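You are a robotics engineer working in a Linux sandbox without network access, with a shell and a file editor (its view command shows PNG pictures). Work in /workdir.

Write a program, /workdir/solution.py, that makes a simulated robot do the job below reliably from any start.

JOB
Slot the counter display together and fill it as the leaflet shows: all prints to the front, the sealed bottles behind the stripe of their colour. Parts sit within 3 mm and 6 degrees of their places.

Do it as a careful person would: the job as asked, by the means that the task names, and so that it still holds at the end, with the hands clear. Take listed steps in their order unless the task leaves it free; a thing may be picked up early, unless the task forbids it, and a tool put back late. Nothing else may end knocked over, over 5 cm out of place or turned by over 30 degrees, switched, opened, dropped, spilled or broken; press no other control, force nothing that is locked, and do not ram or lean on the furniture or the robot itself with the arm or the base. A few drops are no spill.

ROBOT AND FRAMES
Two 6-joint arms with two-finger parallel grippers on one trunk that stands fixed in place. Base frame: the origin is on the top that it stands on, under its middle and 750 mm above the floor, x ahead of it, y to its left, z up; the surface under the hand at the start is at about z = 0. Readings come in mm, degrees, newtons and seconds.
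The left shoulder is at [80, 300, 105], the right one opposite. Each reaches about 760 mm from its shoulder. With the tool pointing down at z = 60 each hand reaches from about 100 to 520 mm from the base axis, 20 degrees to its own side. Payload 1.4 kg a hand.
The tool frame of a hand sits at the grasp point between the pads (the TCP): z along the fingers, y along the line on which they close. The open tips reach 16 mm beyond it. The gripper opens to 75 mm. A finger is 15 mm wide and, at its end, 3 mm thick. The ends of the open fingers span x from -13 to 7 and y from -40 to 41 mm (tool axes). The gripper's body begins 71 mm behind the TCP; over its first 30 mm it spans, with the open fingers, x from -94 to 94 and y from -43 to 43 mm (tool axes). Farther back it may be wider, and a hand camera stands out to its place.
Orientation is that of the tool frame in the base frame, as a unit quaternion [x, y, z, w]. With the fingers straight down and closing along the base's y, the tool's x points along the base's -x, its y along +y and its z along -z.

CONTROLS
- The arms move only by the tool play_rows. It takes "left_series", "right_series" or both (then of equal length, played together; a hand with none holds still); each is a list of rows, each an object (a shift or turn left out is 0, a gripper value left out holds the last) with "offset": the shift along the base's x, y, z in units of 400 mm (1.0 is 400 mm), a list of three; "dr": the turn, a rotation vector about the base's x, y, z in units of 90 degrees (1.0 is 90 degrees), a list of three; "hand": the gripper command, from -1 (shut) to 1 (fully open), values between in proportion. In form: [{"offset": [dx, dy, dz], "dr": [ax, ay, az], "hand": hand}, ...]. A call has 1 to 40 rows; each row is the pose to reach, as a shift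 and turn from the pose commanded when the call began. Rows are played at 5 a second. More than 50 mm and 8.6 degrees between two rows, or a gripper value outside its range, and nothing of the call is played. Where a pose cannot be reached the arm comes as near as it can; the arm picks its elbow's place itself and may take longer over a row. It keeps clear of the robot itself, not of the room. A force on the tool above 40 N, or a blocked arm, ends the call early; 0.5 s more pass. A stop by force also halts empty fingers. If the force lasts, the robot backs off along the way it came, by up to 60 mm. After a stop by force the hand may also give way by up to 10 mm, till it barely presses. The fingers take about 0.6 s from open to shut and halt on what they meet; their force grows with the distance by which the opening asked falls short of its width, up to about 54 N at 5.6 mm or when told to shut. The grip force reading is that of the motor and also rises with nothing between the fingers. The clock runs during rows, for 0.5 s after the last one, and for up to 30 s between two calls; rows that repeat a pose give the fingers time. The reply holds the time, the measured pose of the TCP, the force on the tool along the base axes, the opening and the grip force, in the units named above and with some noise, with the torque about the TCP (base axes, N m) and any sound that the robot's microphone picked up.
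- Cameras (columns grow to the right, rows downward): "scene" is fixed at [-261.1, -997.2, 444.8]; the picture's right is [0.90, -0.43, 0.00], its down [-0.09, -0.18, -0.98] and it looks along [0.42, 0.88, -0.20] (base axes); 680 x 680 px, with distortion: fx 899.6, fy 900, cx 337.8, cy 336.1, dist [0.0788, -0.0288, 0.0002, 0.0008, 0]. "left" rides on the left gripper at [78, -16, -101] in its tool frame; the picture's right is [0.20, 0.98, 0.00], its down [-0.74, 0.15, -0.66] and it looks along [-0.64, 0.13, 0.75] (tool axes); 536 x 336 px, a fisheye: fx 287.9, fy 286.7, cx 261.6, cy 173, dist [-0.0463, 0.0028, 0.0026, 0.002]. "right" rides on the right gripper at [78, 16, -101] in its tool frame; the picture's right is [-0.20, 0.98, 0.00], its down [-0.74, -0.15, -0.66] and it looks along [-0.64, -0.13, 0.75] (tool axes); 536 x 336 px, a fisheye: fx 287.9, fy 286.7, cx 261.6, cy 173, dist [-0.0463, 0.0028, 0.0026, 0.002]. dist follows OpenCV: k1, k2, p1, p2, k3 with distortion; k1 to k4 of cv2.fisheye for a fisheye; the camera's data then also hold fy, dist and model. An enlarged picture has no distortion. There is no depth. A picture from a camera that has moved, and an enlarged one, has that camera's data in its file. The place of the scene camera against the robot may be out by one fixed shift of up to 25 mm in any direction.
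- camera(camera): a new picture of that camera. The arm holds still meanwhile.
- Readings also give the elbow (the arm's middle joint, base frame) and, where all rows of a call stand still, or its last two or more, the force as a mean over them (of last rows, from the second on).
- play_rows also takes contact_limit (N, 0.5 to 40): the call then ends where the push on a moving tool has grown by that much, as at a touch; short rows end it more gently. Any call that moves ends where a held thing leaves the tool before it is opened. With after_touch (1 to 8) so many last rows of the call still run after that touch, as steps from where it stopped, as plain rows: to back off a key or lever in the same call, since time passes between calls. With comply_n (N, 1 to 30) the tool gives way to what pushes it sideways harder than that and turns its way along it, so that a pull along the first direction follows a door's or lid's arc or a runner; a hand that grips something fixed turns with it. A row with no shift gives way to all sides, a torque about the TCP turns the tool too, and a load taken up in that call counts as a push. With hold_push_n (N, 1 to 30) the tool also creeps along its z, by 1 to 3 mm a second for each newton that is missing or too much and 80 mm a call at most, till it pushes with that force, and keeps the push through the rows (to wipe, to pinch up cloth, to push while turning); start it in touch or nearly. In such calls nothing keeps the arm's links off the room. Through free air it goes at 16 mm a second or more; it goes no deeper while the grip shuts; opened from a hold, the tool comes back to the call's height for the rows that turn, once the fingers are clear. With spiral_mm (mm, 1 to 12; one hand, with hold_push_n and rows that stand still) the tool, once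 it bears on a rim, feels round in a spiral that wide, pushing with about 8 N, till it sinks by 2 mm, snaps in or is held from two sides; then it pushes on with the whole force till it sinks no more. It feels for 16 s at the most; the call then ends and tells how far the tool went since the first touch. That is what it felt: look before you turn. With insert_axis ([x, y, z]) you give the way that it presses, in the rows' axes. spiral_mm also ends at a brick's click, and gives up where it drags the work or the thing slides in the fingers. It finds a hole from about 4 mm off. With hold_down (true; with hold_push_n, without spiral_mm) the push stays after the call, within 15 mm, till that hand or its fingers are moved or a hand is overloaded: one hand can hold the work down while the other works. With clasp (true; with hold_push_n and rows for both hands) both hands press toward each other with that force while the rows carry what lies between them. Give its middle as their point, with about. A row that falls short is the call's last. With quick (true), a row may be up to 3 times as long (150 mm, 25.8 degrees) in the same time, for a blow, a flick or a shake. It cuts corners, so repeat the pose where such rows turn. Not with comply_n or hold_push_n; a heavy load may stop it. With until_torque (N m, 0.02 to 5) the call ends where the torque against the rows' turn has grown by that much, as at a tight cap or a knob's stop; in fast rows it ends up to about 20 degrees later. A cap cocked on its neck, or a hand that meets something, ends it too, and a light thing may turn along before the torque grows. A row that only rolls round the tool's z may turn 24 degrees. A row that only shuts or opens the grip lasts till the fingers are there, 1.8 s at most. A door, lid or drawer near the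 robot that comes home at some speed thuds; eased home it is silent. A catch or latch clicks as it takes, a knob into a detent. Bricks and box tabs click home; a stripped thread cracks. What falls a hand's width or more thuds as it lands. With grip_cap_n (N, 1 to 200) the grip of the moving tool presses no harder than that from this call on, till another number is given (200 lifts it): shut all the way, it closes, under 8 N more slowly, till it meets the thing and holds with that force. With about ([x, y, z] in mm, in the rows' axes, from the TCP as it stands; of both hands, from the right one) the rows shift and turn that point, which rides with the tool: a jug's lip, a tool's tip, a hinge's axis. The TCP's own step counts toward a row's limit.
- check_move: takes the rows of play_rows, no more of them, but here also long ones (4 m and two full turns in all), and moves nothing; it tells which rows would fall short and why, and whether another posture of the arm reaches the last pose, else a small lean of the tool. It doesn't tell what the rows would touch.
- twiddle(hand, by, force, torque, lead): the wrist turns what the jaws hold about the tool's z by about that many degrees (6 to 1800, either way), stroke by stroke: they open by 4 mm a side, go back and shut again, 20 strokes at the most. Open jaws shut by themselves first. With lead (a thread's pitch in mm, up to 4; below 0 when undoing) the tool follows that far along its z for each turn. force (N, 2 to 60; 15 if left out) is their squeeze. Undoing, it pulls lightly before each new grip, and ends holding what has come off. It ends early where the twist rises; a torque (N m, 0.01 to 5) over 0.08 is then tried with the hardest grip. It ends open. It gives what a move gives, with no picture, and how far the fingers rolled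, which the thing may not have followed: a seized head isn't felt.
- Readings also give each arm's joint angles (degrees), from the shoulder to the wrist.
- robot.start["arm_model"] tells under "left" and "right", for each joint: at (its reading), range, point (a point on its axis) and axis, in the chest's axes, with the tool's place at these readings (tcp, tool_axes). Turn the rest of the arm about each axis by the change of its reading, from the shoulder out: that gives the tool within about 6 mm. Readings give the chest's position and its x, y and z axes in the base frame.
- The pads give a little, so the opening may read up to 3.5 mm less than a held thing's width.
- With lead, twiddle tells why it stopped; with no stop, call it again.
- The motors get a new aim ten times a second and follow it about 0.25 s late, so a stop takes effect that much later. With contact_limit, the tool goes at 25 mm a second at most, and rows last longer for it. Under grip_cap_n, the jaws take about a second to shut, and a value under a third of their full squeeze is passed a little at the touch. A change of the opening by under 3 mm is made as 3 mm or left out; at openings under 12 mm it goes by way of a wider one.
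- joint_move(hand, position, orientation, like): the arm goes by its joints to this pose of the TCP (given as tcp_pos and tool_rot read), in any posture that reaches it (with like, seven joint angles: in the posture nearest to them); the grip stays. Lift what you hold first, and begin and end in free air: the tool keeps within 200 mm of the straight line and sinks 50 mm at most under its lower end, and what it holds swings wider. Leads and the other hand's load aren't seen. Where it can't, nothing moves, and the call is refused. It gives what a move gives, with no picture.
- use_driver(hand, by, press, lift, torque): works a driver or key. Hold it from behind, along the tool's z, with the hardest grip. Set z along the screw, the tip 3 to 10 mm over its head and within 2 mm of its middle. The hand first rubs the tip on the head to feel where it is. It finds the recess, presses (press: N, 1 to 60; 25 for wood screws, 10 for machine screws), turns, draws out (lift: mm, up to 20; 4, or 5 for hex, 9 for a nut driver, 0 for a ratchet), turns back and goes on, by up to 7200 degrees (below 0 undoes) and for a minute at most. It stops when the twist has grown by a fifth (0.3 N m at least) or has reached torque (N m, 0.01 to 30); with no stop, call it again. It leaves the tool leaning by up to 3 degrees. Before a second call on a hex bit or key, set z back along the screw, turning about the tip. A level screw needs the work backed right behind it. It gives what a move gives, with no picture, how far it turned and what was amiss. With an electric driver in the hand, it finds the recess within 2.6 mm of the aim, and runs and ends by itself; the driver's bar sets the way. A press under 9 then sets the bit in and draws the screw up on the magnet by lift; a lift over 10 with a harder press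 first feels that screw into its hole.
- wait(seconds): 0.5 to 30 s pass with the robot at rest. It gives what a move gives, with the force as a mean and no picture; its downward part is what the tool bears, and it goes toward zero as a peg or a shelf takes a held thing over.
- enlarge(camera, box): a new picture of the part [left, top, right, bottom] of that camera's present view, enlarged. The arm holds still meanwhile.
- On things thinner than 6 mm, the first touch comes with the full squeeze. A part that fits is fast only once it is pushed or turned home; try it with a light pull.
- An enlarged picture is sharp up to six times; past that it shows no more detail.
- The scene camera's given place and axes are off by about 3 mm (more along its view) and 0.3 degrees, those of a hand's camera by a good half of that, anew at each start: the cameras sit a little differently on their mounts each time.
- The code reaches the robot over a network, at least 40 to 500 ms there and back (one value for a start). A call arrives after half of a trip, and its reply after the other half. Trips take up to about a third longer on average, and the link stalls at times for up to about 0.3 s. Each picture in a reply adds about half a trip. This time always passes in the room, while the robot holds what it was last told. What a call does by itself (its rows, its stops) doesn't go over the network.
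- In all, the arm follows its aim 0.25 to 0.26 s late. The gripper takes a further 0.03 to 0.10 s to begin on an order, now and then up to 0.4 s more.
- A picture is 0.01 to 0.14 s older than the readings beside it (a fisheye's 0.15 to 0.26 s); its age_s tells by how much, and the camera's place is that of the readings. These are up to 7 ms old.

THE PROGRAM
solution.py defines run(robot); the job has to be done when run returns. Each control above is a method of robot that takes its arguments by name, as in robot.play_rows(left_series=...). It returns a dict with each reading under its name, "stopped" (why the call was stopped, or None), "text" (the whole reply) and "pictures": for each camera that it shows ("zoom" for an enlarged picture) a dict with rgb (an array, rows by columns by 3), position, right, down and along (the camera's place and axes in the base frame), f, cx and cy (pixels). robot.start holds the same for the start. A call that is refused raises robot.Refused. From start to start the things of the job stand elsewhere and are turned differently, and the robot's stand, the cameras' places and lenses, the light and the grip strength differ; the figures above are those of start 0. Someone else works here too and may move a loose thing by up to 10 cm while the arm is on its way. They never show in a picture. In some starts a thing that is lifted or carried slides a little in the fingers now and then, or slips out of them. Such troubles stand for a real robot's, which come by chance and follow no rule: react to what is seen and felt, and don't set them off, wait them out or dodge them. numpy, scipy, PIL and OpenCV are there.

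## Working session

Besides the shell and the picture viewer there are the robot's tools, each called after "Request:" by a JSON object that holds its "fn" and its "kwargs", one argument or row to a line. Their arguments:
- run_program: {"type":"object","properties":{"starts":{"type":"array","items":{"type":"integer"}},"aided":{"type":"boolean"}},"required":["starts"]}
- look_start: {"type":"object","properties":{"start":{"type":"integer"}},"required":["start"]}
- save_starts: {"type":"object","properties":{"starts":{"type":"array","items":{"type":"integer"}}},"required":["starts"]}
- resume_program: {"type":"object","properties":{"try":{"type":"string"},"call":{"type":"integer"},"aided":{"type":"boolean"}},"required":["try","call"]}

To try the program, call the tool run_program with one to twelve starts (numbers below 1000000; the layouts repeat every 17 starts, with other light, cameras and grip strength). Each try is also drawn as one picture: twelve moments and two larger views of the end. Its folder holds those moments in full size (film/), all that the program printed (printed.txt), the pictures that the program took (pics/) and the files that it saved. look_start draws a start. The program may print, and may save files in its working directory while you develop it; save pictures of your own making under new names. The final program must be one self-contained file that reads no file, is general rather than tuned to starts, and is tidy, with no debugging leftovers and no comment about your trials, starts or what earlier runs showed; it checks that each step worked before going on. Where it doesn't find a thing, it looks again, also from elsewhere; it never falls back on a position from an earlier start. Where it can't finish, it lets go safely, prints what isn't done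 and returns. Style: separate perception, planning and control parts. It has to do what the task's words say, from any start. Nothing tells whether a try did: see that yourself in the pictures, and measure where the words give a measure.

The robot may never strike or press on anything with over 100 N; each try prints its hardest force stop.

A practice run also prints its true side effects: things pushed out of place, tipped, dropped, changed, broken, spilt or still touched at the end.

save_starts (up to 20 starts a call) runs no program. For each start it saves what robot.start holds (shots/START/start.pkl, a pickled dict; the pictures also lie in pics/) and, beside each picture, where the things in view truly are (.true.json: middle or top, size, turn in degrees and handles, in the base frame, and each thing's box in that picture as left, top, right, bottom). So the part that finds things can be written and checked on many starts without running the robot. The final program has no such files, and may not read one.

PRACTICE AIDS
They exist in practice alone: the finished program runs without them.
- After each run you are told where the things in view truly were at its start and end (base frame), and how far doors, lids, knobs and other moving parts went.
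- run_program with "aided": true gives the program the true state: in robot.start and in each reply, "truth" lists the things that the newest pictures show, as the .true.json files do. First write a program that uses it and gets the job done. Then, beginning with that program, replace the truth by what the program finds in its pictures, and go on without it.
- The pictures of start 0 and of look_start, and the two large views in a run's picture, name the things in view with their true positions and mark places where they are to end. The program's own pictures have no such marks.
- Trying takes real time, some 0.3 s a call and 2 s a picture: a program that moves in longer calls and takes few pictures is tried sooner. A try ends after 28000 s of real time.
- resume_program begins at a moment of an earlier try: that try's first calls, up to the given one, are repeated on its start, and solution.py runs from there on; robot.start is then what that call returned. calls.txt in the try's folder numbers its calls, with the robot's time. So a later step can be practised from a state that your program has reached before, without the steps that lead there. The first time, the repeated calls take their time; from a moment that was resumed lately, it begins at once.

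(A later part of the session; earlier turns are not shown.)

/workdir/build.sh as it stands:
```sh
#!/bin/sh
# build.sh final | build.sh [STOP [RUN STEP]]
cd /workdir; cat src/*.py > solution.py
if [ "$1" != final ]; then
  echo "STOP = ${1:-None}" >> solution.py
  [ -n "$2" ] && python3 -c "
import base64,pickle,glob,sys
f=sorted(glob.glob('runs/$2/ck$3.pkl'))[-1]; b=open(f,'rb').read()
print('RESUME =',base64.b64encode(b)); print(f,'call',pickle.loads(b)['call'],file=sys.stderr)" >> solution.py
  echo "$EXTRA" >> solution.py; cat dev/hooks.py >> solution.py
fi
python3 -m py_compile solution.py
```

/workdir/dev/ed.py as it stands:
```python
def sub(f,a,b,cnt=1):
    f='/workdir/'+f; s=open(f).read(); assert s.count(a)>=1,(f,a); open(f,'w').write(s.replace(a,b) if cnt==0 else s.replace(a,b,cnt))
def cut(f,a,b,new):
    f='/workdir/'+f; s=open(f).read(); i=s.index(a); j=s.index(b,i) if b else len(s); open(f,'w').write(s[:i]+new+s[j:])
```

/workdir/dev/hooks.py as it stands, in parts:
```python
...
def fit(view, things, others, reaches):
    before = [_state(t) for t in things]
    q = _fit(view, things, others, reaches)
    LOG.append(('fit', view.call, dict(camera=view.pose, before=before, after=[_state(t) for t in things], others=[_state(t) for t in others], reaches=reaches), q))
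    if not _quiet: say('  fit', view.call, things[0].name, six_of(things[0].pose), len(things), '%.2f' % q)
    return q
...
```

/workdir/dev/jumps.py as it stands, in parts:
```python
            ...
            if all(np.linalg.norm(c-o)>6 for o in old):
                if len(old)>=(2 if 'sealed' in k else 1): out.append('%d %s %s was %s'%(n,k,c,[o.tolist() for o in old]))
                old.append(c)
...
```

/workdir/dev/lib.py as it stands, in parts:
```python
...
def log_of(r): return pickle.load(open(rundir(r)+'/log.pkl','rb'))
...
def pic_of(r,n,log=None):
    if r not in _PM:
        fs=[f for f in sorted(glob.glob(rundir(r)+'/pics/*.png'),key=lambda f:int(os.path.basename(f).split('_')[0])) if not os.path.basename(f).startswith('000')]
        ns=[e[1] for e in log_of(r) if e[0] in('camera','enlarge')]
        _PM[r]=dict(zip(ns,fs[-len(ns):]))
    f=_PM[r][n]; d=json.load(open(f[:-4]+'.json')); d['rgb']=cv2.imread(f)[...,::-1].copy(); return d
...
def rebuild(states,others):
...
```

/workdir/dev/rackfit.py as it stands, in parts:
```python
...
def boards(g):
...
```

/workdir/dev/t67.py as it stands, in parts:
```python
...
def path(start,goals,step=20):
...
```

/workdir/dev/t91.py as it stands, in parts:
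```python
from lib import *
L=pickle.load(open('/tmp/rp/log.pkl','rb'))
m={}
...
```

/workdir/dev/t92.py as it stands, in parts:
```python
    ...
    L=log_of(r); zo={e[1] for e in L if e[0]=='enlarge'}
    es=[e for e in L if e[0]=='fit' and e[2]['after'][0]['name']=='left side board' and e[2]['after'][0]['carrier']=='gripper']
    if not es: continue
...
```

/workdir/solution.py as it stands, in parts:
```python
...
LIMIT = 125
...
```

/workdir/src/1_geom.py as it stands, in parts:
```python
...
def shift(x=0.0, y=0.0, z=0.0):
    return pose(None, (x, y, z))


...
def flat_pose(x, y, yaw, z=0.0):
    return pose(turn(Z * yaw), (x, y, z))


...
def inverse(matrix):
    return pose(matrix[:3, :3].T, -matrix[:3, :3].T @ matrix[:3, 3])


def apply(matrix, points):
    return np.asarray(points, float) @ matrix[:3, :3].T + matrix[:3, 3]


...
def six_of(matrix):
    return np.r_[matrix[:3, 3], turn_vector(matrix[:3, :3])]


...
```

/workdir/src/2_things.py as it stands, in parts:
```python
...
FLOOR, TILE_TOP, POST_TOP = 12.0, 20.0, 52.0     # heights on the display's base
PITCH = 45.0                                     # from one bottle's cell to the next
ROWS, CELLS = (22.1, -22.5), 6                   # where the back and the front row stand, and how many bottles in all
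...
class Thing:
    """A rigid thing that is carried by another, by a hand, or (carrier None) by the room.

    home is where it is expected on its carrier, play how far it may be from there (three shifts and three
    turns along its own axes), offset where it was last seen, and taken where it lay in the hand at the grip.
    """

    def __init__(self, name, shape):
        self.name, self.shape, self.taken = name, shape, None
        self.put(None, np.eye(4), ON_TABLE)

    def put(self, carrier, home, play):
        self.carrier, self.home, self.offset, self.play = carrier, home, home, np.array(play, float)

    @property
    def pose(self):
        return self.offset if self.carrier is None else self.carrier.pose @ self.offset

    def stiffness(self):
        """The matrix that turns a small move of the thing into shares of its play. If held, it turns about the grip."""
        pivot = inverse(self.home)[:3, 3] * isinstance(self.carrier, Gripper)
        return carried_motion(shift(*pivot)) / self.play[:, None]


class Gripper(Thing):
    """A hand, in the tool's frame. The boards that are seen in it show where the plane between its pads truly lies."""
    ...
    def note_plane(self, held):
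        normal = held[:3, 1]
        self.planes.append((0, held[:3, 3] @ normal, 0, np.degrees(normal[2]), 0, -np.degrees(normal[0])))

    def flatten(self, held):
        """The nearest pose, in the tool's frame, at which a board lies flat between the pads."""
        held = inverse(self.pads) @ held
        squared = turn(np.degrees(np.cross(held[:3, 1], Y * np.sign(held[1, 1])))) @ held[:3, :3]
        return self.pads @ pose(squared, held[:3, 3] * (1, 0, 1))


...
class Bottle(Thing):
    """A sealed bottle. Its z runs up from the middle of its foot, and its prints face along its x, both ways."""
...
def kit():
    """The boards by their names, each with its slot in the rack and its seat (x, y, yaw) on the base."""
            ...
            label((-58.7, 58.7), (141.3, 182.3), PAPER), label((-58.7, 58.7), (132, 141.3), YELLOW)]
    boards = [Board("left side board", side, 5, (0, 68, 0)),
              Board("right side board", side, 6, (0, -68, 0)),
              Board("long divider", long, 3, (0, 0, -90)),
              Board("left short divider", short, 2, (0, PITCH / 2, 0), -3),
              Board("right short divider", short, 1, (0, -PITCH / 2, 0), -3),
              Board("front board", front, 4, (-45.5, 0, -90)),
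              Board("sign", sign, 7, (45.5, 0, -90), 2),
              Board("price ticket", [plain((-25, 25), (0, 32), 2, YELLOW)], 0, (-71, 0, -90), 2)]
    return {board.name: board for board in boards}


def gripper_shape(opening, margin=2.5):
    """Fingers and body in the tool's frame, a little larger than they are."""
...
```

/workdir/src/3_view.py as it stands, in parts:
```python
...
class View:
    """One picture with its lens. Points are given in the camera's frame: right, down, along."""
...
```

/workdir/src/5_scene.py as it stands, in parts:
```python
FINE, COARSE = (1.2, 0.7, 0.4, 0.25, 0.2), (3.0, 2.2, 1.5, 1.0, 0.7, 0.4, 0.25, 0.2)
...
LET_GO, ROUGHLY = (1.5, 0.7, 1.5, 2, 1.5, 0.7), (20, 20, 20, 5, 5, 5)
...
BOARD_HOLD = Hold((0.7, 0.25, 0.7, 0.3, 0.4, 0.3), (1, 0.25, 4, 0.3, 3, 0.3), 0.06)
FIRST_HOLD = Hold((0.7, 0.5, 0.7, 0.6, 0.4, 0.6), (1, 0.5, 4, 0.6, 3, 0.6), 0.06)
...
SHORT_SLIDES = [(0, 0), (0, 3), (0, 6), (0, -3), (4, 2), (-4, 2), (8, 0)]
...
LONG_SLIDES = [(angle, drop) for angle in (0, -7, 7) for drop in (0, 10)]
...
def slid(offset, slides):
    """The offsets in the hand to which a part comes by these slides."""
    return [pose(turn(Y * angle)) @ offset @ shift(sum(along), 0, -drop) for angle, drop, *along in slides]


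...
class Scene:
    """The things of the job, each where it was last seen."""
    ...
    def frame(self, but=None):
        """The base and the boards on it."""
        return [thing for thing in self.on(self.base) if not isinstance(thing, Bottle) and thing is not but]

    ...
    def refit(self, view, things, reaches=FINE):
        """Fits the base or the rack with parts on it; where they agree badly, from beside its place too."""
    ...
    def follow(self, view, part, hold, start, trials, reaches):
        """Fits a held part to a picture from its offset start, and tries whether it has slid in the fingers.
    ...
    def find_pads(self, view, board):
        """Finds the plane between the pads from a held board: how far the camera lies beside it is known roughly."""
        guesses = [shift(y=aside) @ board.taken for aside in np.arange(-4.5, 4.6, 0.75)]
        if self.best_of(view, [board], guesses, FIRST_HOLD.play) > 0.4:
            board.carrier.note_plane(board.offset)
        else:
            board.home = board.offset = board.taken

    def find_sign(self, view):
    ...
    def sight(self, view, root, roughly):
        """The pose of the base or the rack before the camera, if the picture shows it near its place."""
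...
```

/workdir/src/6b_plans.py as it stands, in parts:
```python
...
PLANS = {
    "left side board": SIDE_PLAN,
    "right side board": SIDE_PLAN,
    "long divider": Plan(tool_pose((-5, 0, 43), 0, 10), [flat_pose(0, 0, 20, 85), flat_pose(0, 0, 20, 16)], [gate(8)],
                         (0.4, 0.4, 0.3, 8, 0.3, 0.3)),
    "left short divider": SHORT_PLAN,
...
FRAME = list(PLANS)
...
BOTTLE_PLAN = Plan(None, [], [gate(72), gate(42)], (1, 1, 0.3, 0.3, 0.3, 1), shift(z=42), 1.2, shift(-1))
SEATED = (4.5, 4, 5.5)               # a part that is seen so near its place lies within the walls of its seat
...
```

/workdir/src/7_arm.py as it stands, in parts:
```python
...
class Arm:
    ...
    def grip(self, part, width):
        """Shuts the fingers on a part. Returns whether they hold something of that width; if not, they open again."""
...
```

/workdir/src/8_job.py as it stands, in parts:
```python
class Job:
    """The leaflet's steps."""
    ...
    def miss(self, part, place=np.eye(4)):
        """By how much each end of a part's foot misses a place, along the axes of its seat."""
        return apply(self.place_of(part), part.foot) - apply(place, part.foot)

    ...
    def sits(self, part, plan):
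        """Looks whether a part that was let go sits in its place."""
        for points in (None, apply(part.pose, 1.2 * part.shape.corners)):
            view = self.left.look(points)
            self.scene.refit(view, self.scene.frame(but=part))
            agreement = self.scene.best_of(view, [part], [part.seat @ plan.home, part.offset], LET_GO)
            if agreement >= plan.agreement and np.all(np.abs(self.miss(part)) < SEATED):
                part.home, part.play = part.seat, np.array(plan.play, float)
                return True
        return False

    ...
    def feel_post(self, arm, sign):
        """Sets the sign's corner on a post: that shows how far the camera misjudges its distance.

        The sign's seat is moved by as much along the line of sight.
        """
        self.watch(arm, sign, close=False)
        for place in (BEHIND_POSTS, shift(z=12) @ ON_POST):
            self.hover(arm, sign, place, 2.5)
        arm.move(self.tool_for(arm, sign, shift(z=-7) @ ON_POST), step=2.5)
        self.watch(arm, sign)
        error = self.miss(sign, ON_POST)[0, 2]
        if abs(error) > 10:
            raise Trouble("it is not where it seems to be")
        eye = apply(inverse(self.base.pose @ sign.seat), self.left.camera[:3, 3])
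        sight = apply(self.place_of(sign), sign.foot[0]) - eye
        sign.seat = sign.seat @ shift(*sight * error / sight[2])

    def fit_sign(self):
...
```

```bash
cd /workdir/dev; cat t77.py; for s in 73 96 97; do n=$(grep -B12 -m1 FELT ../runs/034_start$s/trace.txt | grep -o "best_of [0-9]*" | tail -1 | cut -d' ' -f2); echo "== $s $n"; OMP_NUM_THREADS=1 python3 t77.py 034_start$s $((n-16)) $((n+22)); done
```

```text
# the sign: seen against true, per watch
import sys,re,pickle,numpy as np
r='/workdir/runs/'+sys.argv[1]; a,b=int(sys.argv[2]),int(sys.argv[3])
T={}
for e in pickle.load(open(r+'/log.pkl','rb')):
    if e[0]!='fit' and 'truth' in e[3]:
        for t in e[3]['truth']:
            if 'sign' in t['name']: T[e[1]]=t
n=0; q=[]; base=''
for l in open(r+'/trace.txt'):
    m=re.match(r'  (best_of|fit) (\d+) (\S+)(.*)',l)
    if m:
        n=int(m.group(2))
        if m.group(3)=='sign': q.append(m.group(4).split()[1])
        elif m.group(3)=='base': base=l.split()[-1] if m.group(1)=='fit' else m.group(4).split()[1]
    if not a<=n<=b: q=[]; continue
    if l.startswith('    at ['):
        t=T.get(n,{}); p=l.split('[')
        f=lambda s:' '.join(s.split(']')[0].split())
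        print(n,'b',base,'q',','.join(q),'| foot',f(p[1]),'| rot',f(p[2]),'| F',f(p[4]),'| true',t.get('centre'),t.get('yaw'),t.get('tilt'),t.get('foot_top_z')); q=[]
    elif 'FELT' in l or 'GATE' in l or 'TROUBLE' in l or 'SITS' in l: print(l.rstrip(),q)
== 73 465
  SITS lb True []
456 b 0.52 q 0.79,0.41,0.64 | foot 3.9 18.4 70.4 3.8 20.7 76. | rot -0.8 -2.5 1. | F -2.3 -1.7 -3.7 | true [360.0, 242.0, 184.0] -89.0 0 [91.0, 277.0]
460 b 0.46 q 0.52,0.48 | foot -0.4 14.7 60.8 -0.4 14. 60.1 | rot -0.1 0.3 -0.3 | F 3.6 3.6 0. | true [354.0, 241.0, 169.0] -91.0 2 [74.0, 263.0]
463 b 0.54 q 0.69,0.69 | foot -5.1 4.1 54. -5.7 4.4 66.6 | rot -0.9 -5.6 0.1 | F -3.1 -3.6 -1.8 | true [344.0, 255.0, 168.0] -90.0 4 [71.0, 266.0]
465 b 0.45 q 0.64,0.65 | foot -8. 8.2 31.6 -8.6 7.9 43.6 | rot -0.7 -5.4 -0.2 | F 4.7 5.4 2.5 | true [348.0, 258.0, 146.0] -91.0 4 [49.0, 244.0]
  FELT [43.3 -3.3  4.6] []
466 b 0.51 q 0.57,0.61 | foot -10.4 10.3 38.5 -11. 9.6 50.9 | rot -0.7 -5.5 -0.3 | F 4.7 5.4 2.5 | true [348.0, 257.0, 146.0] -91.0 4 [49.0, 243.0]
470 b 0.49 q 0.67,0.66 | foot 1.2 4. 47.8 0.5 4.2 61.3 | rot -1. -6. 0. | F 4. 4.3 1.1 | true [342.0, 246.0, 155.0] -90.0 5 [58.0, 253.0]
474 b 0.50 q 0.70,0.70 | foot 1.8 -0.1 44.4 1.1 0.3 57.8 | rot -0.9 -6. 0.1 | F 2.7 4.5 0.3 | true [338.0, 245.0, 151.0] -90.0 5 [53.0, 249.0]
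476 b 0.50 q 0.74,0.73 | foot -0.3 1.3 30.1 -0.9 1.6 42.2 | rot -0.5 -5.4 0.1 | F 6.9 10.2 2.5 | true [339.0, 246.0, 136.0] -90.0 5 [39.0, 233.0]
  GATE sign 42 calls 6 []
480 b 0.51 q 0.71,0.70 | foot 0.6 0.5 32.7 -0. 0.9 45.7 | rot -0.8 -5.8 0.2 | F 0.7 0.4 1. | true [339.0, 246.0, 139.0] -90.0 5 [42.0, 237.0]
482 b 0.48 q 0.76,0.76 | foot -1.7 0.9 21.6 -1.7 1.1 22.1 | rot 0. -0.2 0.1 | F 3. 4.3 1. | true [338.0, 239.0, 121.0] -90.0 1 [28.0, 215.0]
  GATE sign 34 calls 6 []
484 b 0.42 q 0.73,0.75 | foot -3.5 2.2 5.6 -3.5 2.2 4.2 | rot 0.4 0.7 -0. | F 2. 1.8 4.8 | true [338.0, 239.0, 106.0] -90.0 1 [12.0, 199.0]
486 b 0.40 q 0.58,0.73 | foot -3. 2.1 4.9 -3. 2.3 4.1 | rot 0.3 0.4 0.1 | F 1. 0. 5.8 | true [338.0, 239.0, 105.0] -90.0 1 [12.0, 199.0]
== 96 438
  SITS lb True []
429 b 0.56 q 0.80,0.46,0.69 | foot 5.1 22.7 63.4 4.9 24.4 69.8 | rot -1.5 -2.9 0.7 | F -2.4 -2.4 -2.7 | true [365.0, 241.0, 179.0] -90.0 1 [85.0, 272.0]
433 b 0.52 q 0.75,0.75 | foot -0.9 11.6 61.2 -0.9 11.9 60.8 | rot -0.3 0.1 0.1 | F 3.6 5.5 0.4 | true [351.0, 242.0, 172.0] -90.0 2 [77.0, 267.0]
436 b 0.53 q 0.64,0.65 | foot -7.2 6.1 54. -7.7 5.8 66.1 | rot -1.2 -5.4 -0.2 | F -1. -2.1 -1.1 | true [346.0, 257.0, 169.0] -91.0 4 [72.0, 266.0]
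438 b 0.47 q 0.67,0.66 | foot -7.1 7. 34.2 -7.7 6.9 46.2 | rot -0.7 -5.4 -0.1 | F 3.2 4.3 -0.1 | true [346.0, 257.0, 149.0] -90.0 4 [52.0, 246.0]
  FELT [44.1 -2.2  7.2] []
439 b 0.54 q 0.57,0.61 | foot -9.1 8. 39.2 -9.7 7.8 51.4 | rot -0.7 -5.4 -0.1 | F 3.2 4.3 -0.1 | true [346.0, 256.0, 149.0] -90.0 4 [52.0, 246.0]
443 b 0.52 q 0.66,0.66 | foot 1.7 4.3 47. 1. 4.8 60.7 | rot -0.9 -6.1 0.2 | F 4.1 6.4 1.5 | true [343.0, 247.0, 157.0] -90.0 5 [60.0, 255.0]
447 b 0.52 q 0.63,0.63 | foot 2.7 1.2 45. 2. 1.2 58.4 | rot -0.9 -6. -0. | F 0.7 1.7 0.6 | true [340.0, 246.0, 155.0] -90.0 5 [57.0, 252.0]
451 b 0.53 q 0.63,0.64 | foot 3.2 -0.3 43.9 2.4 -0. 57.8 | rot -1.1 -6.2 0. | F -1.9 -3. -4.2 | true [338.0, 245.0, 154.0] -90.0 5 [56.0, 252.0]
453 b 0.52 q 0.67,0.67 | foot 1.2 0.1 27.4 0.6 0.1 40.1 | rot -0.9 -5.6 -0. | F 5.1 5. 1. | true [339.0, 247.0, 137.0] -90.0 4 [40.0, 235.0]
  GATE sign 42 calls 10 []
457 b 0.52 q 0.67,0.66 | foot 1.5 -0.7 28. 0.8 -0.4 41.7 | rot -1.1 -6.1 0.1 | F -3. -5.6 -4. | true [338.0, 247.0, 139.0] -90.0 5 [41.0, 236.0]
459 b 0.50 q 0.74,0.75 | foot -0.1 0.1 23.4 -0.1 0.1 24.1 | rot 0.2 -0.3 0. | F 2.7 5.5 1.2 | true [337.0, 239.0, 128.0] -90.0 1 [34.0, 222.0]
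  GATE sign 34 calls 6 []
== 97 444
  SITS lb True []
435 b 0.54 q 0.75,0.51,0.60 | foot 0.6 20.1 76.5 0.6 22.1 77.4 | rot -0.4 -0.4 0.9 | F -2.4 -1.9 -5.9 | true [360.0, 240.0, 183.0] -89.0 1 [90.0, 277.0]
439 b 0.50 q 0.48,0.56 | foot 1.1 14.5 59.5 1.1 14.4 60.7 | rot 0.3 -0.5 -0. | F 2.1 2. -2.8 | true [352.0, 239.0, 165.0] -90.0 1 [71.0, 258.0]
442 b 0.53 q 0.63,0.62 | foot -2.8 2.9 51. -3.7 3.4 65.7 | rot -0.9 -6.6 0.2 | F -4.1 -3.6 -2.5 | true [343.0, 254.0, 163.0] -90.0 6 [64.0, 262.0]
444 b 0.53 q 0.68,0.68 | foot -2.6 3.9 39.3 -3.3 4.2 52.1 | rot -1.3 -5.7 0.1 | F 7. 7.4 5.7 | true [345.0, 252.0, 150.0] -90.0 6 [52.0, 248.0]
  FELT [45.6  0.2 12.3] []
445 b 0.55 q 0.70,0.70 | foot -2.3 4.1 39.5 -2.9 4.3 52.2 | rot -1.2 -5.7 0. | F 7. 7.4 5.7 | true [345.0, 252.0, 150.0] -90.0 6 [52.0, 248.0]
448 b 0.52 q 0.63,0.63 | foot 0.2 4.6 47.5 -0.5 4.9 60.8 | rot -0.9 -5.9 0.1 | F 2.8 2.9 2. | true [345.0, 250.0, 159.0] -90.0 6 [61.0, 258.0]
452 b 0.54 q 0.66,0.66 | foot 4. -0.5 40.5 3.3 -0.6 54.5 | rot -1.2 -6.3 -0.1 | F -2. -2.3 -2.8 | true [340.0, 247.0, 152.0] -90.0 6 [54.0, 251.0]
456 b 0.55 q 0.67,0.68 | foot 4.4 -2. 41. 3.6 -1.6 55.1 | rot -1.3 -6.3 0.1 | F -4.3 -4.4 -3.5 | true [339.0, 247.0, 153.0] -90.0 6 [55.0, 252.0]
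460 b 0.54 q 0.65,0.65 | foot 2.3 -0.6 44.9 1.6 -0.3 58.2 | rot -1. -5.9 0.1 | F -0.3 1.1 -0.2 | true [340.0, 248.0, 157.0] -90.0 6 [58.0, 255.0]
462 b 0.52 q 0.70,0.70 | foot 2.4 -0.3 23.3 1.6 0.3 37.2 | rot -1.1 -6.2 0.2 | F 3.8 6.2 1.9 | true [340.0, 248.0, 135.0] -90.0 6 [36.0, 234.0]
  GATE sign 42 calls 14 []
466 b 0.51 q 0.68,0.68 | foot 0.5 -0.1 30.9 -0.1 0.3 44. | rot -1. -5.8 0.1 | F -1.9 -2.1 -1.6 | true [340.0, 249.0, 142.0] -90.0 6 [44.0, 241.0]
```

```bash
cd /workdir; python3 - <<'E'
import sys; sys.path.insert(0,'dev')
from ed import sub
sub('src/2_things.py','''    turns along its own axes), offset where it was last seen, and taken where it lay in the hand at the grip.
    """

    def __init__(self, name, shape):
        self.name, self.shape, self.taken = name, shape, None
''','''    turns along its own axes), offset where it was last seen, and taken where it lay in the hand at the grip.
    misjudged is by how much the camera places a held part wrongly; its seat is moved by as much.
    """

    def __init__(self, name, shape):
        self.name, self.shape, self.taken, self.misjudged = name, shape, None, np.eye(4)
''')
sub('src/8_job.py','''        """Looks whether a part that was let go sits in its place."""
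        for points in (None, apply(part.pose, 1.2 * part.shape.corners)):
            view = self.left.look(points)
            self.scene.refit(view, self.scene.frame(but=part))
            agreement = self.scene.best_of(view, [part], [part.seat @ plan.home, part.offset], LET_GO)
            if agreement >= plan.agreement and np.all(np.abs(self.miss(part)) < SEATED):
                part.home, part.play = part.seat, np.array(plan.play, float)
                return True
''','''        """Looks whether a part that was let go sits in its place, which the camera may or may not misjudge now."""
        places = np.eye(4), inverse(part.misjudged)
        for points in (None, apply(part.pose, 1.2 * part.shape.corners)):
            view = self.left.look(points)
            self.scene.refit(view, self.scene.frame(but=part))
            guesses = [part.seat @ place @ plan.home for place in places] + [part.offset]
            agreement = self.scene.best_of(view, [part], guesses, LET_GO)
            if agreement >= plan.agreement and any(np.all(np.abs(self.miss(part, place)) < SEATED) for place in places):
                part.home, part.play = part.seat @ places[1], np.array(plan.play, float)
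                return True
''')
sub('src/8_job.py','''        """Sets the sign's corner on a post: that shows how far the camera misjudges its distance.

        The sign's seat is moved by as much along the line of sight.
        """
''','''        """Sets the sign's corner on a post: that shows how far the camera misjudges it along the line of sight."""
''')
sub('src/8_job.py','''        if abs(error) > 10:
''','''        if not -14 < error < 10:
''')
sub('src/8_job.py','''        sign.seat = sign.seat @ shift(*sight * error / sight[2])
''','''        more = shift(*sight * error / sight[2])
        sign.seat, sign.misjudged = sign.seat @ more, sign.misjudged @ more
''')
E
awk 'length>120' src/*.py
cat > dev/t94.py <<'E'
from lib import *
L=pickle.load(open('/tmp/rp/log.pkl','rb'))
e=[e for e in L if e[0]=='fit' and e[2]['after'][0]['name']=='base'][-1]
import types
def pic(n):
    f=glob.glob('/workdir/runs/035_start113/pics/%03d_*.png'%n)[0]; d=json.load(open(f[:-4]+'.json')); d['rgb']=cv2.imread(f)[...,::-1].copy(); return d
ref=View(pic(527)); corr=e[2]['camera']@inverse(ref.read_pose)
for pair in ((539,540),(700,701),(889,889),(482,486),(493,498),(547,551)):
  for felt in ((-4.6,2.9,-9.9),(0,0,0)):
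    job=Job.__new__(Job); h=[Gripper(),Gripper()]
    job.scene=Scene(h); job.base,job.boards=job.scene.base,job.scene.boards
    for g,s in zip(h,[o for o in e[2]['others'] if o['name']=='gripper']): g.offset=s['pose']; g.shape=gripper_shape(s['opening'])
    h[1].offset=shift(0,-60,20)@h[1].offset
    job.base.offset=e[2]['after'][0]['pose']; job.scene.rack.offset=shift(350,40)
    for n in FRAME: job.boards[n].put(job.base,job.boards[n].seat,PLANS[n].play)
    for kind,y in (('lemon',PITCH),('mint',0),('rose',-PITCH)):
        for x in ROWS:
            b=Bottle(kind); b.seat=flat_pose(x,y,0,TILE_TOP); b.put(job.base,b.seat,BOTTLE_PLAN.play); job.scene.bottles.append(b)
    s=job.boards['sign']; s.misjudged=shift(-felt[0]*-1,-felt[1]*-1,felt[2]) if 0 else shift(4.6 if felt[2] else 0,-2.9 if felt[2] else 0,felt[2]); s.seat=s.seat@s.misjudged; s.put(job.base,s.seat,LET_GO)
    it=iter(pair)
    def look(points):
        v=View(pic(next(it))); v.pose=corr@v.read_pose; v.hand=h[0]; return v
    job.left=types.SimpleNamespace(look=look)
    bo=job.scene.best_of; qs=[]
    def best_of(*a,**k):
        r=bo(*a,**k); qs.append(round(r,2)); return r
    job.scene.best_of=best_of
    r=job.sits(s,PLANS['sign'])
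    print(pair,s.seat[:3,3],r,qs[-1],job.miss(s,inverse(s.misjudged)).ravel(),flush=True)
E
cd dev; OMP_NUM_THREADS=1 timeout 500 python3 t94.py
```

```text
(539, 540) [42.6 -4.6  2.1] True 0.56 [-0.13  0.2   0.11 -0.13 -0.03 -0.37]
(539, 540) [45.5  0.  12. ] True 0.56 [-0.13  0.19  0.13 -0.13 -0.01 -0.37]
(700, 701) [42.6 -4.6  2.1] True 0.49 [ 0.23  0.26 -0.07  0.23  0.1  -0.23]
(700, 701) [45.5  0.  12. ] True 0.44 [-0.03  0.35 -1.92 -0.05 -0.22  0.13]
(889, 889) [42.6 -4.6  2.1] True 0.61 [ 0.16  0.32 -0.15  0.16  0.03 -0.12]
(889, 889) [45.5  0.  12. ] True 0.61 [ 0.16  0.32 -0.06  0.16  0.06 -0.16]
(482, 486) [42.6 -4.6  2.1] False 0.06 [ 4.57 -2.93 -9.76  4.57 -2.89 -9.96]
(482, 486) [45.5  0.  12. ] False 0.06 [-0.22 -0.03 -0.6  -0.22  0.06  0.15]
(493, 498) [42.6 -4.6  2.1] False 0.12 [-0.26 -0.32 -0.36 -0.26  0.3   0.35]
(493, 498) [45.5  0.  12. ] False 0.12 [-0.23 -0.31 -0.35 -0.23  0.32  0.34]
(547, 551) [42.6 -4.6  2.1] True 0.5 [  5.75  -2.63 -10.99   5.73  -1.99  -8.77]
(547, 551) [45.5  0.  12. ] True 0.38 [ 1.08  0.65 -0.33  1.08  0.03  0.43]
```

```bash
cd /workdir/dev; cat > t95.py <<'E'
from lib import *
for d in sum((sorted(glob.glob('/workdir/runs/'+p+'*')) for p in sys.argv[1:]),[]):
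    r=os.path.basename(d)
    if not os.path.exists(d+'/log.pkl'): continue
    L=log_of(r); zo={e[1] for e in L if e[0]=='enlarge'}; out=[]
    for name in FRAME[1:]+['price ticket']:
        es=[e for e in L if e[0]=='fit' and e[2]['after'][0]['name']==name and e[2]['after'][0]['carrier']=='gripper']
        if not es: continue
        taken=es[0][2]['before'][0]['offset']; ns=sorted({e[1] for e in es if e[1] in zo})
        if len(ns)<3: continue
        e=[e for e in es if e[1]==ns[1]][0]; n=e[1]
        last=[x for x in es if x[1]==ns[2]][0][2]['after'][0]['offset']
        v=View(pic_of(r,n)); v.pose=e[2]['camera']; (b,),O=rebuild(e[2]['after'],e[2]['others'])
        B=kit()[name]; h=Gripper(); h.offset=b.carrier.offset
        B.taken=taken; B.put(h,B.taken,FIRST_HOLD.play)
        sc=Scene.__new__(Scene); sc.update=lambda view,things,reaches=FINE: fit(view,things,O,reaches)
        sc.over_floor=lambda p:True
        Scene.find_pads(sc,v,B)
        start,tk=h.flatten(B.home),h.flatten(B.taken)
        q=sc.follow(v,B,FIRST_HOLD,start,((0.85,slid(tk,SHORT_SLIDES)+[start],FINE),(0.25,slid(start,LONG_SLIDES),COARSE)),FINE)
        dd=six_of(inverse(last)@B.offset)[[0,1,2,4]]
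        out.append('%s %d %.2f'%(name[:7],len(h.planes),q)+(' %s was %s'%(dd.round(1),six_of(inverse(taken)@last)[[0,1,2,4]].round(1)) if np.any(np.abs(dd)>(1.2,.4,1.5,1)) else ''))
    print(r,' | '.join(out),flush=True)
E
(OMP_NUM_THREADS=1 python3 t95.py 034_start9 034_start73 > /tmp/a1 2>&1 & OMP_NUM_THREADS=1 python3 t95.py 034_start1 034_start8 032_start84 032_start85 032_start90 032_start73 > /tmp/a2 2>&1; wait); cat /tmp/a1 /tmp/a2
```

```text
034_start93 right s 1 0.58 | long di 0 0.29 | left sh 1 0.49 | right s 1 0.46 | front b 1 0.62 | price t 1 0.65
034_start94 right s 1 0.67 | long di 0 0.39 | left sh 1 0.52 | right s 1 0.56 | front b 1 0.60 | price t 1 0.66 [-0.5 -0.1 -1.   1.2] was [ 0.5  0.1  0.9 -1.1]
034_start95 right s 1 0.71 | long di 0 0.35 | left sh 1 0.65 [ 3.3 -0.4  3.6 -4.3] was [-3.3 -0.1 -3.1  4.4] | right s 1 0.54 | front b 1 0.65 | price t 1 0.62
034_start96 right s 1 0.75 | long di 1 0.43 | left sh 1 0.58 | right s 1 0.56 | front b 1 0.72 | price t 1 0.68
034_start97 right s 1 0.68 | long di 0 0.34 | left sh 1 0.54 | right s 1 0.53 | front b 1 0.68 | price t 1 0.65
034_start98 right s 1 0.81 | long di 0 0.47 | left sh 1 0.72 | right s 1 0.67 | front b 1 0.68 | price t 1 0.79
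034_start99 right s 1 0.77 | long di 1 0.52 | left sh 1 0.73 | right s 1 0.73 | front b 1 0.75 | price t 1 0.69 [-0.1  0.1 -1.6  1.1] was [-0.1  0.   1.8 -1.1]
034_start73 right s 1 0.72 | long di 0 0.43 | left sh 1 0.56 | right s 1 0.57 [-1.9 -0.3  0.7  2.6] was [-0.5 -0.  -1.9  0.6] | front b 1 0.64 | price t 1 0.66 [ 0.4  0.2 -1.7  0.5] was [ 0.3 -0.1  2.2 -0.4]
034_start100 right s 1 0.79 [-0.5  0.3 -1.2  1. ] was [ 1.3 -0.1  1.8 -1.1] | long di 0 0.30 | left sh 1 0.70 | right s 1 0.62 | front b 1 0.69 | price t 1 0.80 [ 0.6  0.4 -1.5  0.1] was [ 3.5  0.2 -0.1 -0.5]
034_start101 right s 1 0.76 | long di 1 0.46 | left sh 1 0.64 | right s 1 0.64 | front b 1 0.73 | price t 1 0.82
034_start102 right s 1 0.73 | long di 0 0.38 | left sh 1 0.51 | right s 1 0.59 | front b 1 0.65 [-1.1 -0.2  2.4  0. ] was [ 0.1 -0.2 -3.6 -0.3] | price t 1 0.66 [-0.4  0.  -1.4  1.4] was [ 0.5  0.1  1.4 -1.4]
034_start86 right s 1 0.71 [ 2.6  0.6 -4.4  0.9] was [ 1.3 -0.2  2.9 -1.1] | long di 0 0.41 | left sh 0 0.59 | right s 0 0.49 | front b 1 0.58 | price t 1 0.68 [ 0.4  0.2 -2.4  0.9] was [-0.1 -0.   2.6 -0.9]
032_start84 right s 1 0.71 | long di 0 0.30 [ 0.1  0.7  0.2 -0. ] was [-0.  -0.  -0.1 -0. ] | left sh 0 0.48 [ 4.2  0.8 -6.1 -0.3] was [ 0.3 -0.   1.7 -0.4] | right s 1 0.60 | front b 1 0.68 | price t 1 0.75
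032_start85 right s 1 0.59 [-0.8  0.4 -2.5  1.9] was [ 1.3  0.3  2.9 -1.9] | long di 0 0.04 | left sh 0 0.03 [ 1.  -0.4 -2.8 -0.5] was [-1.   0.2  2.8  0.5] | right s 0 0.05 [ 0.9 -0.2 -2.1 -0.8] was [-0.9  0.1  2.2  0.8] | front b 1 0.65 | price t 1 0.67
032_start90 right s 1 0.69 | long di 0 0.29 | left sh 1 0.44 | right s 1 0.45 | front b 1 0.61 [ 0.4  0.1 -1.7 -0.1] was [-1.1 -0.4 -1.2 -0.1] | price t 1 0.69 [ 0.1 -0.1 -1.6  0.8] was [-0.   0.1  1.7 -0.8]
032_start73 right s 1 0.70 [ 2.1  0.5 -4.7  1.3] was [ 1.2  0.1  2.6 -1.5] | long di 0 0.34 | left sh 1 0.53 | right s 0 0.41 | front b 1 0.65 | price t 0 0.55 [ 3.8  0.4 -2.7  0.8] was [-0.4  0.1  5.1 -0.3]
```

```bash
cd /workdir/dev; cat > t96.py <<'E'
from lib import *
for d in sum((sorted(glob.glob('/workdir/runs/'+p+'*')) for p in sys.argv[1:]),[]):
    r=os.path.basename(d)
    if not os.path.exists(d+'/log.pkl'): continue
    L=log_of(r); zo={e[1] for e in L if e[0]=='enlarge'}; name='left side board'
    TR={e[1]:e[3]['truth'] for e in L if e[0]!='fit' and 'truth' in e[3]}
    es=[e for e in L if e[0]=='fit' and e[2]['after'][0]['name']==name and e[2]['after'][0]['carrier']=='gripper']
    taken=es[0][2]['before'][0]['offset']; ns=sorted({e[1] for e in es if e[1] in zo})
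    B=kit()[name]; h=Gripper(); B.taken=taken; out=[]
    y0=290 if int(r.split('start')[1])%17 in (2,4) else 240
    for k,n in enumerate(ns[:3]):
        e=[e for e in es if e[1]==n][0]
        base=max([x for x in L if x[0]=='fit' and x[1]==n and x[2]['after'][0]['name']=='base'],key=lambda x:x[3])[2]['after'][0]['pose']
        v=View(pic_of(r,n)); v.pose=e[2]['camera']; (b,),O=rebuild(e[2]['after'],e[2]['others']); h.offset=b.carrier.offset
        sc=Scene.__new__(Scene); sc.update=lambda view,things,reaches=FINE: fit(view,things,O,reaches); sc.over_floor=lambda p:True
        if k==0: B.put(h,B.taken,FIRST_HOLD.play); Scene.find_pads(sc,v,B)
        start,tk=h.flatten(B.home),h.flatten(B.taken)
        q=sc.follow(v,B,FIRST_HOLD if len(h.planes)<3 else BOARD_HOLD,start,((0.85,slid(tk,SHORT_SLIDES)+[start],FINE),(0.25,slid(start,LONG_SLIDES),COARSE)),FINE)
        if q>.6: h.note_plane(B.offset)
        old=h.offset@[x for x in es if x[1]==ns[k+1]][0][2]['before'][0]['offset']
        t=[t for t in TR[n] if 'side' in t['name'] and t['centre'][1]>y0+20]
        if not t or k==0: continue
        c=np.array(t[0]['centre'])-(293,y0,0)
        f=lambda P: (apply(inverse(base)@P,(0,0,42.5))-c).round(1)
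        out.append('%.2f new %s old %s'%(q,f(B.pose),f(old)))
    print(r,' | '.join(out),flush=True)
E
(OMP_NUM_THREADS=1 python3 t96.py 034 > /tmp/a1 2>&1 & OMP_NUM_THREADS=1 python3 t96.py 032 036 > /tmp/a2 2>&1; wait); cat /tmp/a1 /tmp/a2
```

```text
034_start100 0.76 new [-0.7 -0.1  0.2] old [-0.8 -0.1 -0.2] | 0.71 new [-0.6 -0.1  0.3] old [-0.7 -0.1 -0.1]
034_start101 0.74 new [-0.2  0.3 -0.1] old [-0.4  0.2 -0.4] | 0.79 new [-1.1  0.1  0.6] old [-1.3  0.1  0.2]
034_start102 0.60 new [0.2 0.4 0.4] old [0.1 0.4 0.1] | 0.60 new [-0.4 -0.2 -0.3] old [-0.4 -0.2 -0.5]
034_start73 0.60 new [-0.3  0.1  0.7] old [-0.6  0.1  0.4] | 0.56 new [-1.   0.1  0.8] old [-1.3  0.   0.5]
034_start86 0.57 new [-0.5  0.4  0.5] old [-0.7  0.2 -0.3] | 0.61 new [-0.3  0.1  0.2] old [-0.5 -0.1 -0.5]
034_start93 0.58 new [-0.6  0.4  0.3] old [-0.8  0.3 -0.4] | 0.55 new [-1.2  0.4  0.7] old [-1.4  0.3  0. ]
034_start94 0.70 new [-0.2 -0.2 -1. ] old [ 0.2 -0.3 -0.8] | 0.70 new [ 0.2  0.1 -0.6] old [ 0.5  0.1 -0.4]
034_start95 0.56 new [-1.   0.2  0.7] old [-0.4  0.2  0.9] | 0.58 new [-0.5  0.1  0.6] old [0.1 0.1 0.7]
034_start96 0.75 new [0.2 0.4 0. ] old [0.4 0.4 0. ] | 0.79 new [-0.7 -0.1  0.4] old [-0.5 -0.1  0.4]
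034_start97 0.70 new [ 0.3 -0.   0.1] old [ 1.1 -0.   0.1] | 0.69 new [-0.  -0.  -0.8] old [ 0.7 -0.  -0.7]
034_start98 0.66 new [-1.3 -0.3  1. ] old [-1.8 -0.2  0.3] | 0.66 new [-0.8 -0.3  0.9] old [-1.3 -0.2  0.1]
034_start99 0.71 new [-0.3  0.1  0.5] old [0.1 0.1 0.2] | 0.69 new [-1.   0.1  0.8] old [-0.6  0.1  0.5]
032_start73 0.59 new [ 0.4  0.6 -0.9] old [-2.4 -0.   2.7] | 0.55 new [ 0.5  0.4 -1.6] old [-2.2 -0.2  1.9]
032_start83 0.59 new [-1.1 -0.1 -0.1] old [-0.9 -0.   0.1] | 0.62 new [-1.1 -0.1  0.1] old [-0.8 -0.1  0.3]
032_start84 0.74 new [-1.3 -0.3  2. ] old [-0.4  0.   0.6] | 0.74 new [-1.3  0.2  2.1] old [-0.4  0.5  0.7]
032_start85 0.52 new [ 0.7 -0.2 -0.5] old [-2.2 -1.2  3.6] | 0.51 new [ 0.8  0.6 -0.7] old [-2.2 -0.4  3.3]
032_start86 0.58 new [-0.4  0.3  0.8] old [-0.6  0.4  0.7] | 0.60 new [-0.6  0.2  0.2] old [-0.8  0.2  0.1]
032_start87 0.58 new [ 0.  -0.2 -0. ] old [ 0.  -0.2 -0.5] | 0.59 new [-0.6  0.  -0.4] old [-0.5 -0.  -0.9]
032_start88 0.61 new [-0.6 -0.   0.8] old [-0.9 -0.   0.3] | 0.60 new [-1.4 -0.1  0.5] old [-1.7 -0.1  0.1]
032_start89 0.79 new [-0.6 -0.1  0.5] old [-0.4 -0.   0.4] | 0.82 new [-0.1  0.3  0. ] old [ 0.1  0.3 -0. ]
032_start90 0.54 new [-1.2 -0.5  0.8] old [-0.9 -0.3  0.7] | 0.57 new [-1.7 -0.2  1.1] old [-1.4  0.   1. ]
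032_start91 0.68 new [-0.4  0.4 -0.4] old [ 0.1  0.4 -0.3] | 0.67 new [-0.4  0.3 -0.4] old [ 0.   0.3 -0.3]
032_start92 0.57 new [-0.8 -0.4  0.6] old [-0.6 -0.4  0.5] | 0.57 new [-1.  -0.4  0.4] old [-0.8 -0.3  0.3]
032_start93 0.54 new [-0.8 -0.2 -0.1] old [-0.6 -0.8 -0.1] | 0.60 new [-0.4  0.3  0.8] old [-0.2 -0.3  0.7]
036_start115 0.64 new [-1.5 -0.2  1.5] old [-0.5  0.2 -0.5] | 0.70 new [-1.2 -0.1  1.5] old [-0.2  0.2 -0.4]
```

```bash
cd /workdir; python3 - <<'E'
import sys; sys.path.insert(0,'dev')
from ed import sub
sub('src/5_scene.py','''        guesses = [shift(y=aside) @ board.taken for aside in np.arange(-4.5, 4.6, 0.75)]
''','''        before, guesses = board.home, [shift(y=aside) @ board.taken for aside in np.arange(-4.5, 4.6, 0.75)]
''')
sub('src/5_scene.py','''            board.home = board.offset = board.taken
''','''            board.home = before
''')
E
awk 'length>120' src/*.py; diff -r bak/src_035 src; OMP_NUM_THREADS=1 timeout 400 python3 dev/replay.py 035_start115 036_start115 19 | tail -2; cut -c1-160 /tmp/rp/trace.txt | grep -v "^  move\|search\|FIND\|^  File" | sed -n '/PIC 056/,$p' | head -30; ./build.sh final; cp -r src bak/src_037; cp solution.py bak/final_037.py; grep -c "hooks\|truth\|LIMIT" solution.py
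```

```text
diff -r bak/src_035/2_things.py src/2_things.py
29a30
>     misjudged is by how much the camera places a held part wrongly; its seat is moved by as much.
33c34
<         self.name, self.shape, self.taken = name, shape, None
---
>         self.name, self.shape, self.taken, self.misjudged = name, shape, None, np.eye(4)
diff -r bak/src_035/5_scene.py src/5_scene.py
126a127,128
>             if close and not hand.planes:
>                 self.find_pads(view, part)
132a135,142
> 
>     def find_pads(self, view, board):
>         """Finds the plane between the pads from a held board: how far the camera lies beside it is known roughly."""
>         before, guesses = board.home, [shift(y=aside) @ board.taken for aside in np.arange(-4.5, 4.6, 0.75)]
>         if self.best_of(view, [board], guesses, FIRST_HOLD.play) > 0.4:
>             board.carrier.note_plane(board.offset)
>         else:
>             board.home = before
diff -r bak/src_035/8_job.py src/8_job.py
139c139,140
<         """Looks whether a part that was let go sits in its place."""
---
>         """Looks whether a part that was let go sits in its place, which the camera may or may not misjudge now."""
>         places = np.eye(4), inverse(part.misjudged)
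143,145c144,147
<             agreement = self.scene.best_of(view, [part], [part.seat @ plan.home, part.offset], LET_GO)
<             if agreement >= plan.agreement and np.all(np.abs(self.miss(part)) < SEATED):
<                 part.home, part.play = part.seat, np.array(plan.play, float)
---
>             guesses = [part.seat @ place @ plan.home for place in places] + [part.offset]
>             agreement = self.scene.best_of(view, [part], guesses, LET_GO)
>             if agreement >= plan.agreement and any(np.all(np.abs(self.miss(part, place)) < SEATED) for place in places):
>                 part.home, part.play = part.seat @ places[1], np.array(plan.play, float)
213,216c215
<         """Sets the sign's corner on a post: that shows how far the camera misjudges its distance.
< 
<         The sign's seat is moved by as much along the line of sight.
<         """
---
>         """Sets the sign's corner on a post: that shows how far the camera misjudges it along the line of sight."""
223c222
<         if abs(error) > 10:
---
>         if not -14 < error < 10:
227c226,227
<         sign.seat = sign.seat @ shift(*sight * error / sight[2])
---
>         more = shift(*sight * error / sight[2])
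>         sign.seat, sign.misjudged = sign.seat @ more, sign.misjudged @ more
RuntimeError: end of replay at /workdir/runs/035_start115/pics/072_zoom.png (asked zoom)

  PIC 056_left.png = call 43
  fit 43 base [293.2 244.2  -1.9   0.4  -0.2  -0.2] 1 0.78
  best_of 43 lsb 1 0.03 play 0.7 [ 0.  0.  0. -0.  0. -0.]
    at [-2.9 -1.  58.2 -2.9 -0.7 56.8] rot [-0.1  0.9  0.2] hand [ -3.4  -0.   58.    0.  -19.4   0. ] F [-0.1 -1.  -0.7]
  PIC 058_zoom.png = call 47
  fit 47 base [294.  245.4  -1.    0.4  -0.2   0. ] 1 0.83
  best_of 47 lsb 13 0.65 play 0.7 [ 0.3  6.8  0.5 -0.2  0.   0.2]
    plane [2.51, 0.17, -0.23] [2.51, 0.17, -0.23]
  best_of 47 lsb 1 0.69 play 0.7 [ 0.  -0.   0.3  0.   0.1 -0. ]
  best_of 47 lsb 14 0.68 play 1 [-0.5 -0.1  1.4  0.1  0.4  0.1]
    plane [2.48, 0.18, -0.2] [2.5, 0.17, -0.22]
    at [-1.6  3.3 49.7 -1.6  3.5 49.1] rot [-0.2  0.4  0.1] hand [ -4.   -2.5  57.2   0.2 -19.6  -0.2] F [-0.1 -1.  -0.7]
  PIC 061_zoom.png = call 50
  fit 50 base [293.7 244.4  -0.4   0.4  -0.2  -0.2] 1 0.82
  best_of 50 lsb 1 0.66 play 0.7 [ 0.1 -0.1  0.3 -0.   0.1 -0.1]
  best_of 50 lsb 14 0.65 play 1 [-0.4 -0.1  1.3  0.   0.4 -0. ]
    plane [2.44, 0.21, -0.13] [2.48, 0.18, -0.2]
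    at [ 3.   1.3 46.7  3.   2.  43.9] rot [-0.5  1.9  0.5] hand [ -4.   -2.4  57.2   0.2 -19.6  -0.1] F [-0.1 -1.  -0.7]
  PIC 065_zoom.png = call 52
  fit 52 base [293.8 244.6  -0.6   0.3  -0.1   0. ] 1 0.80
  best_of 52 lsb 1 0.66 play 0.7 [ 0.1 -0.1  0.3 -0.   0.1 -0.1]
  best_of 52 lsb 14 0.66 play 1 [-0.2 -0.1  0.8 -0.   0.6  0. ]
    plane [2.45, 0.22, -0.15] [2.46, 0.19, -0.18]
    at [ 6.1  1.7 41.8  6.1  2.2 40.3] rot [-0.9  1.   0.3] hand [ -4.   -2.4  57.2   0.2 -19.6  -0.1] F [-0.1 -1.  -0.7]
  PIC 068_zoom.png = call 54
  fit 54 base [293.6 244.1  -0.5   0.4  -0.1  -0.3] 1 0.84
  best_of 54 lsb 1 0.70 play 0.7 [ 0.1 -0.   0.3  0.   0.1 -0. ]
  best_of 54 lsb 14 0.70 play 1 [-0.1 -0.   0.8  0.   0.5  0. ]
    plane [2.45, 0.19, -0.15] [2.45, 0.19, -0.15]
    at [ 6.4  1.7 41.7  6.4  2.2 40.3] rot [-0.6  1.   0.3] hand [ -4.   -2.4  57.2   0.2 -19.6  -0.1] F [-0.1 -1.  -0.7]
0
```

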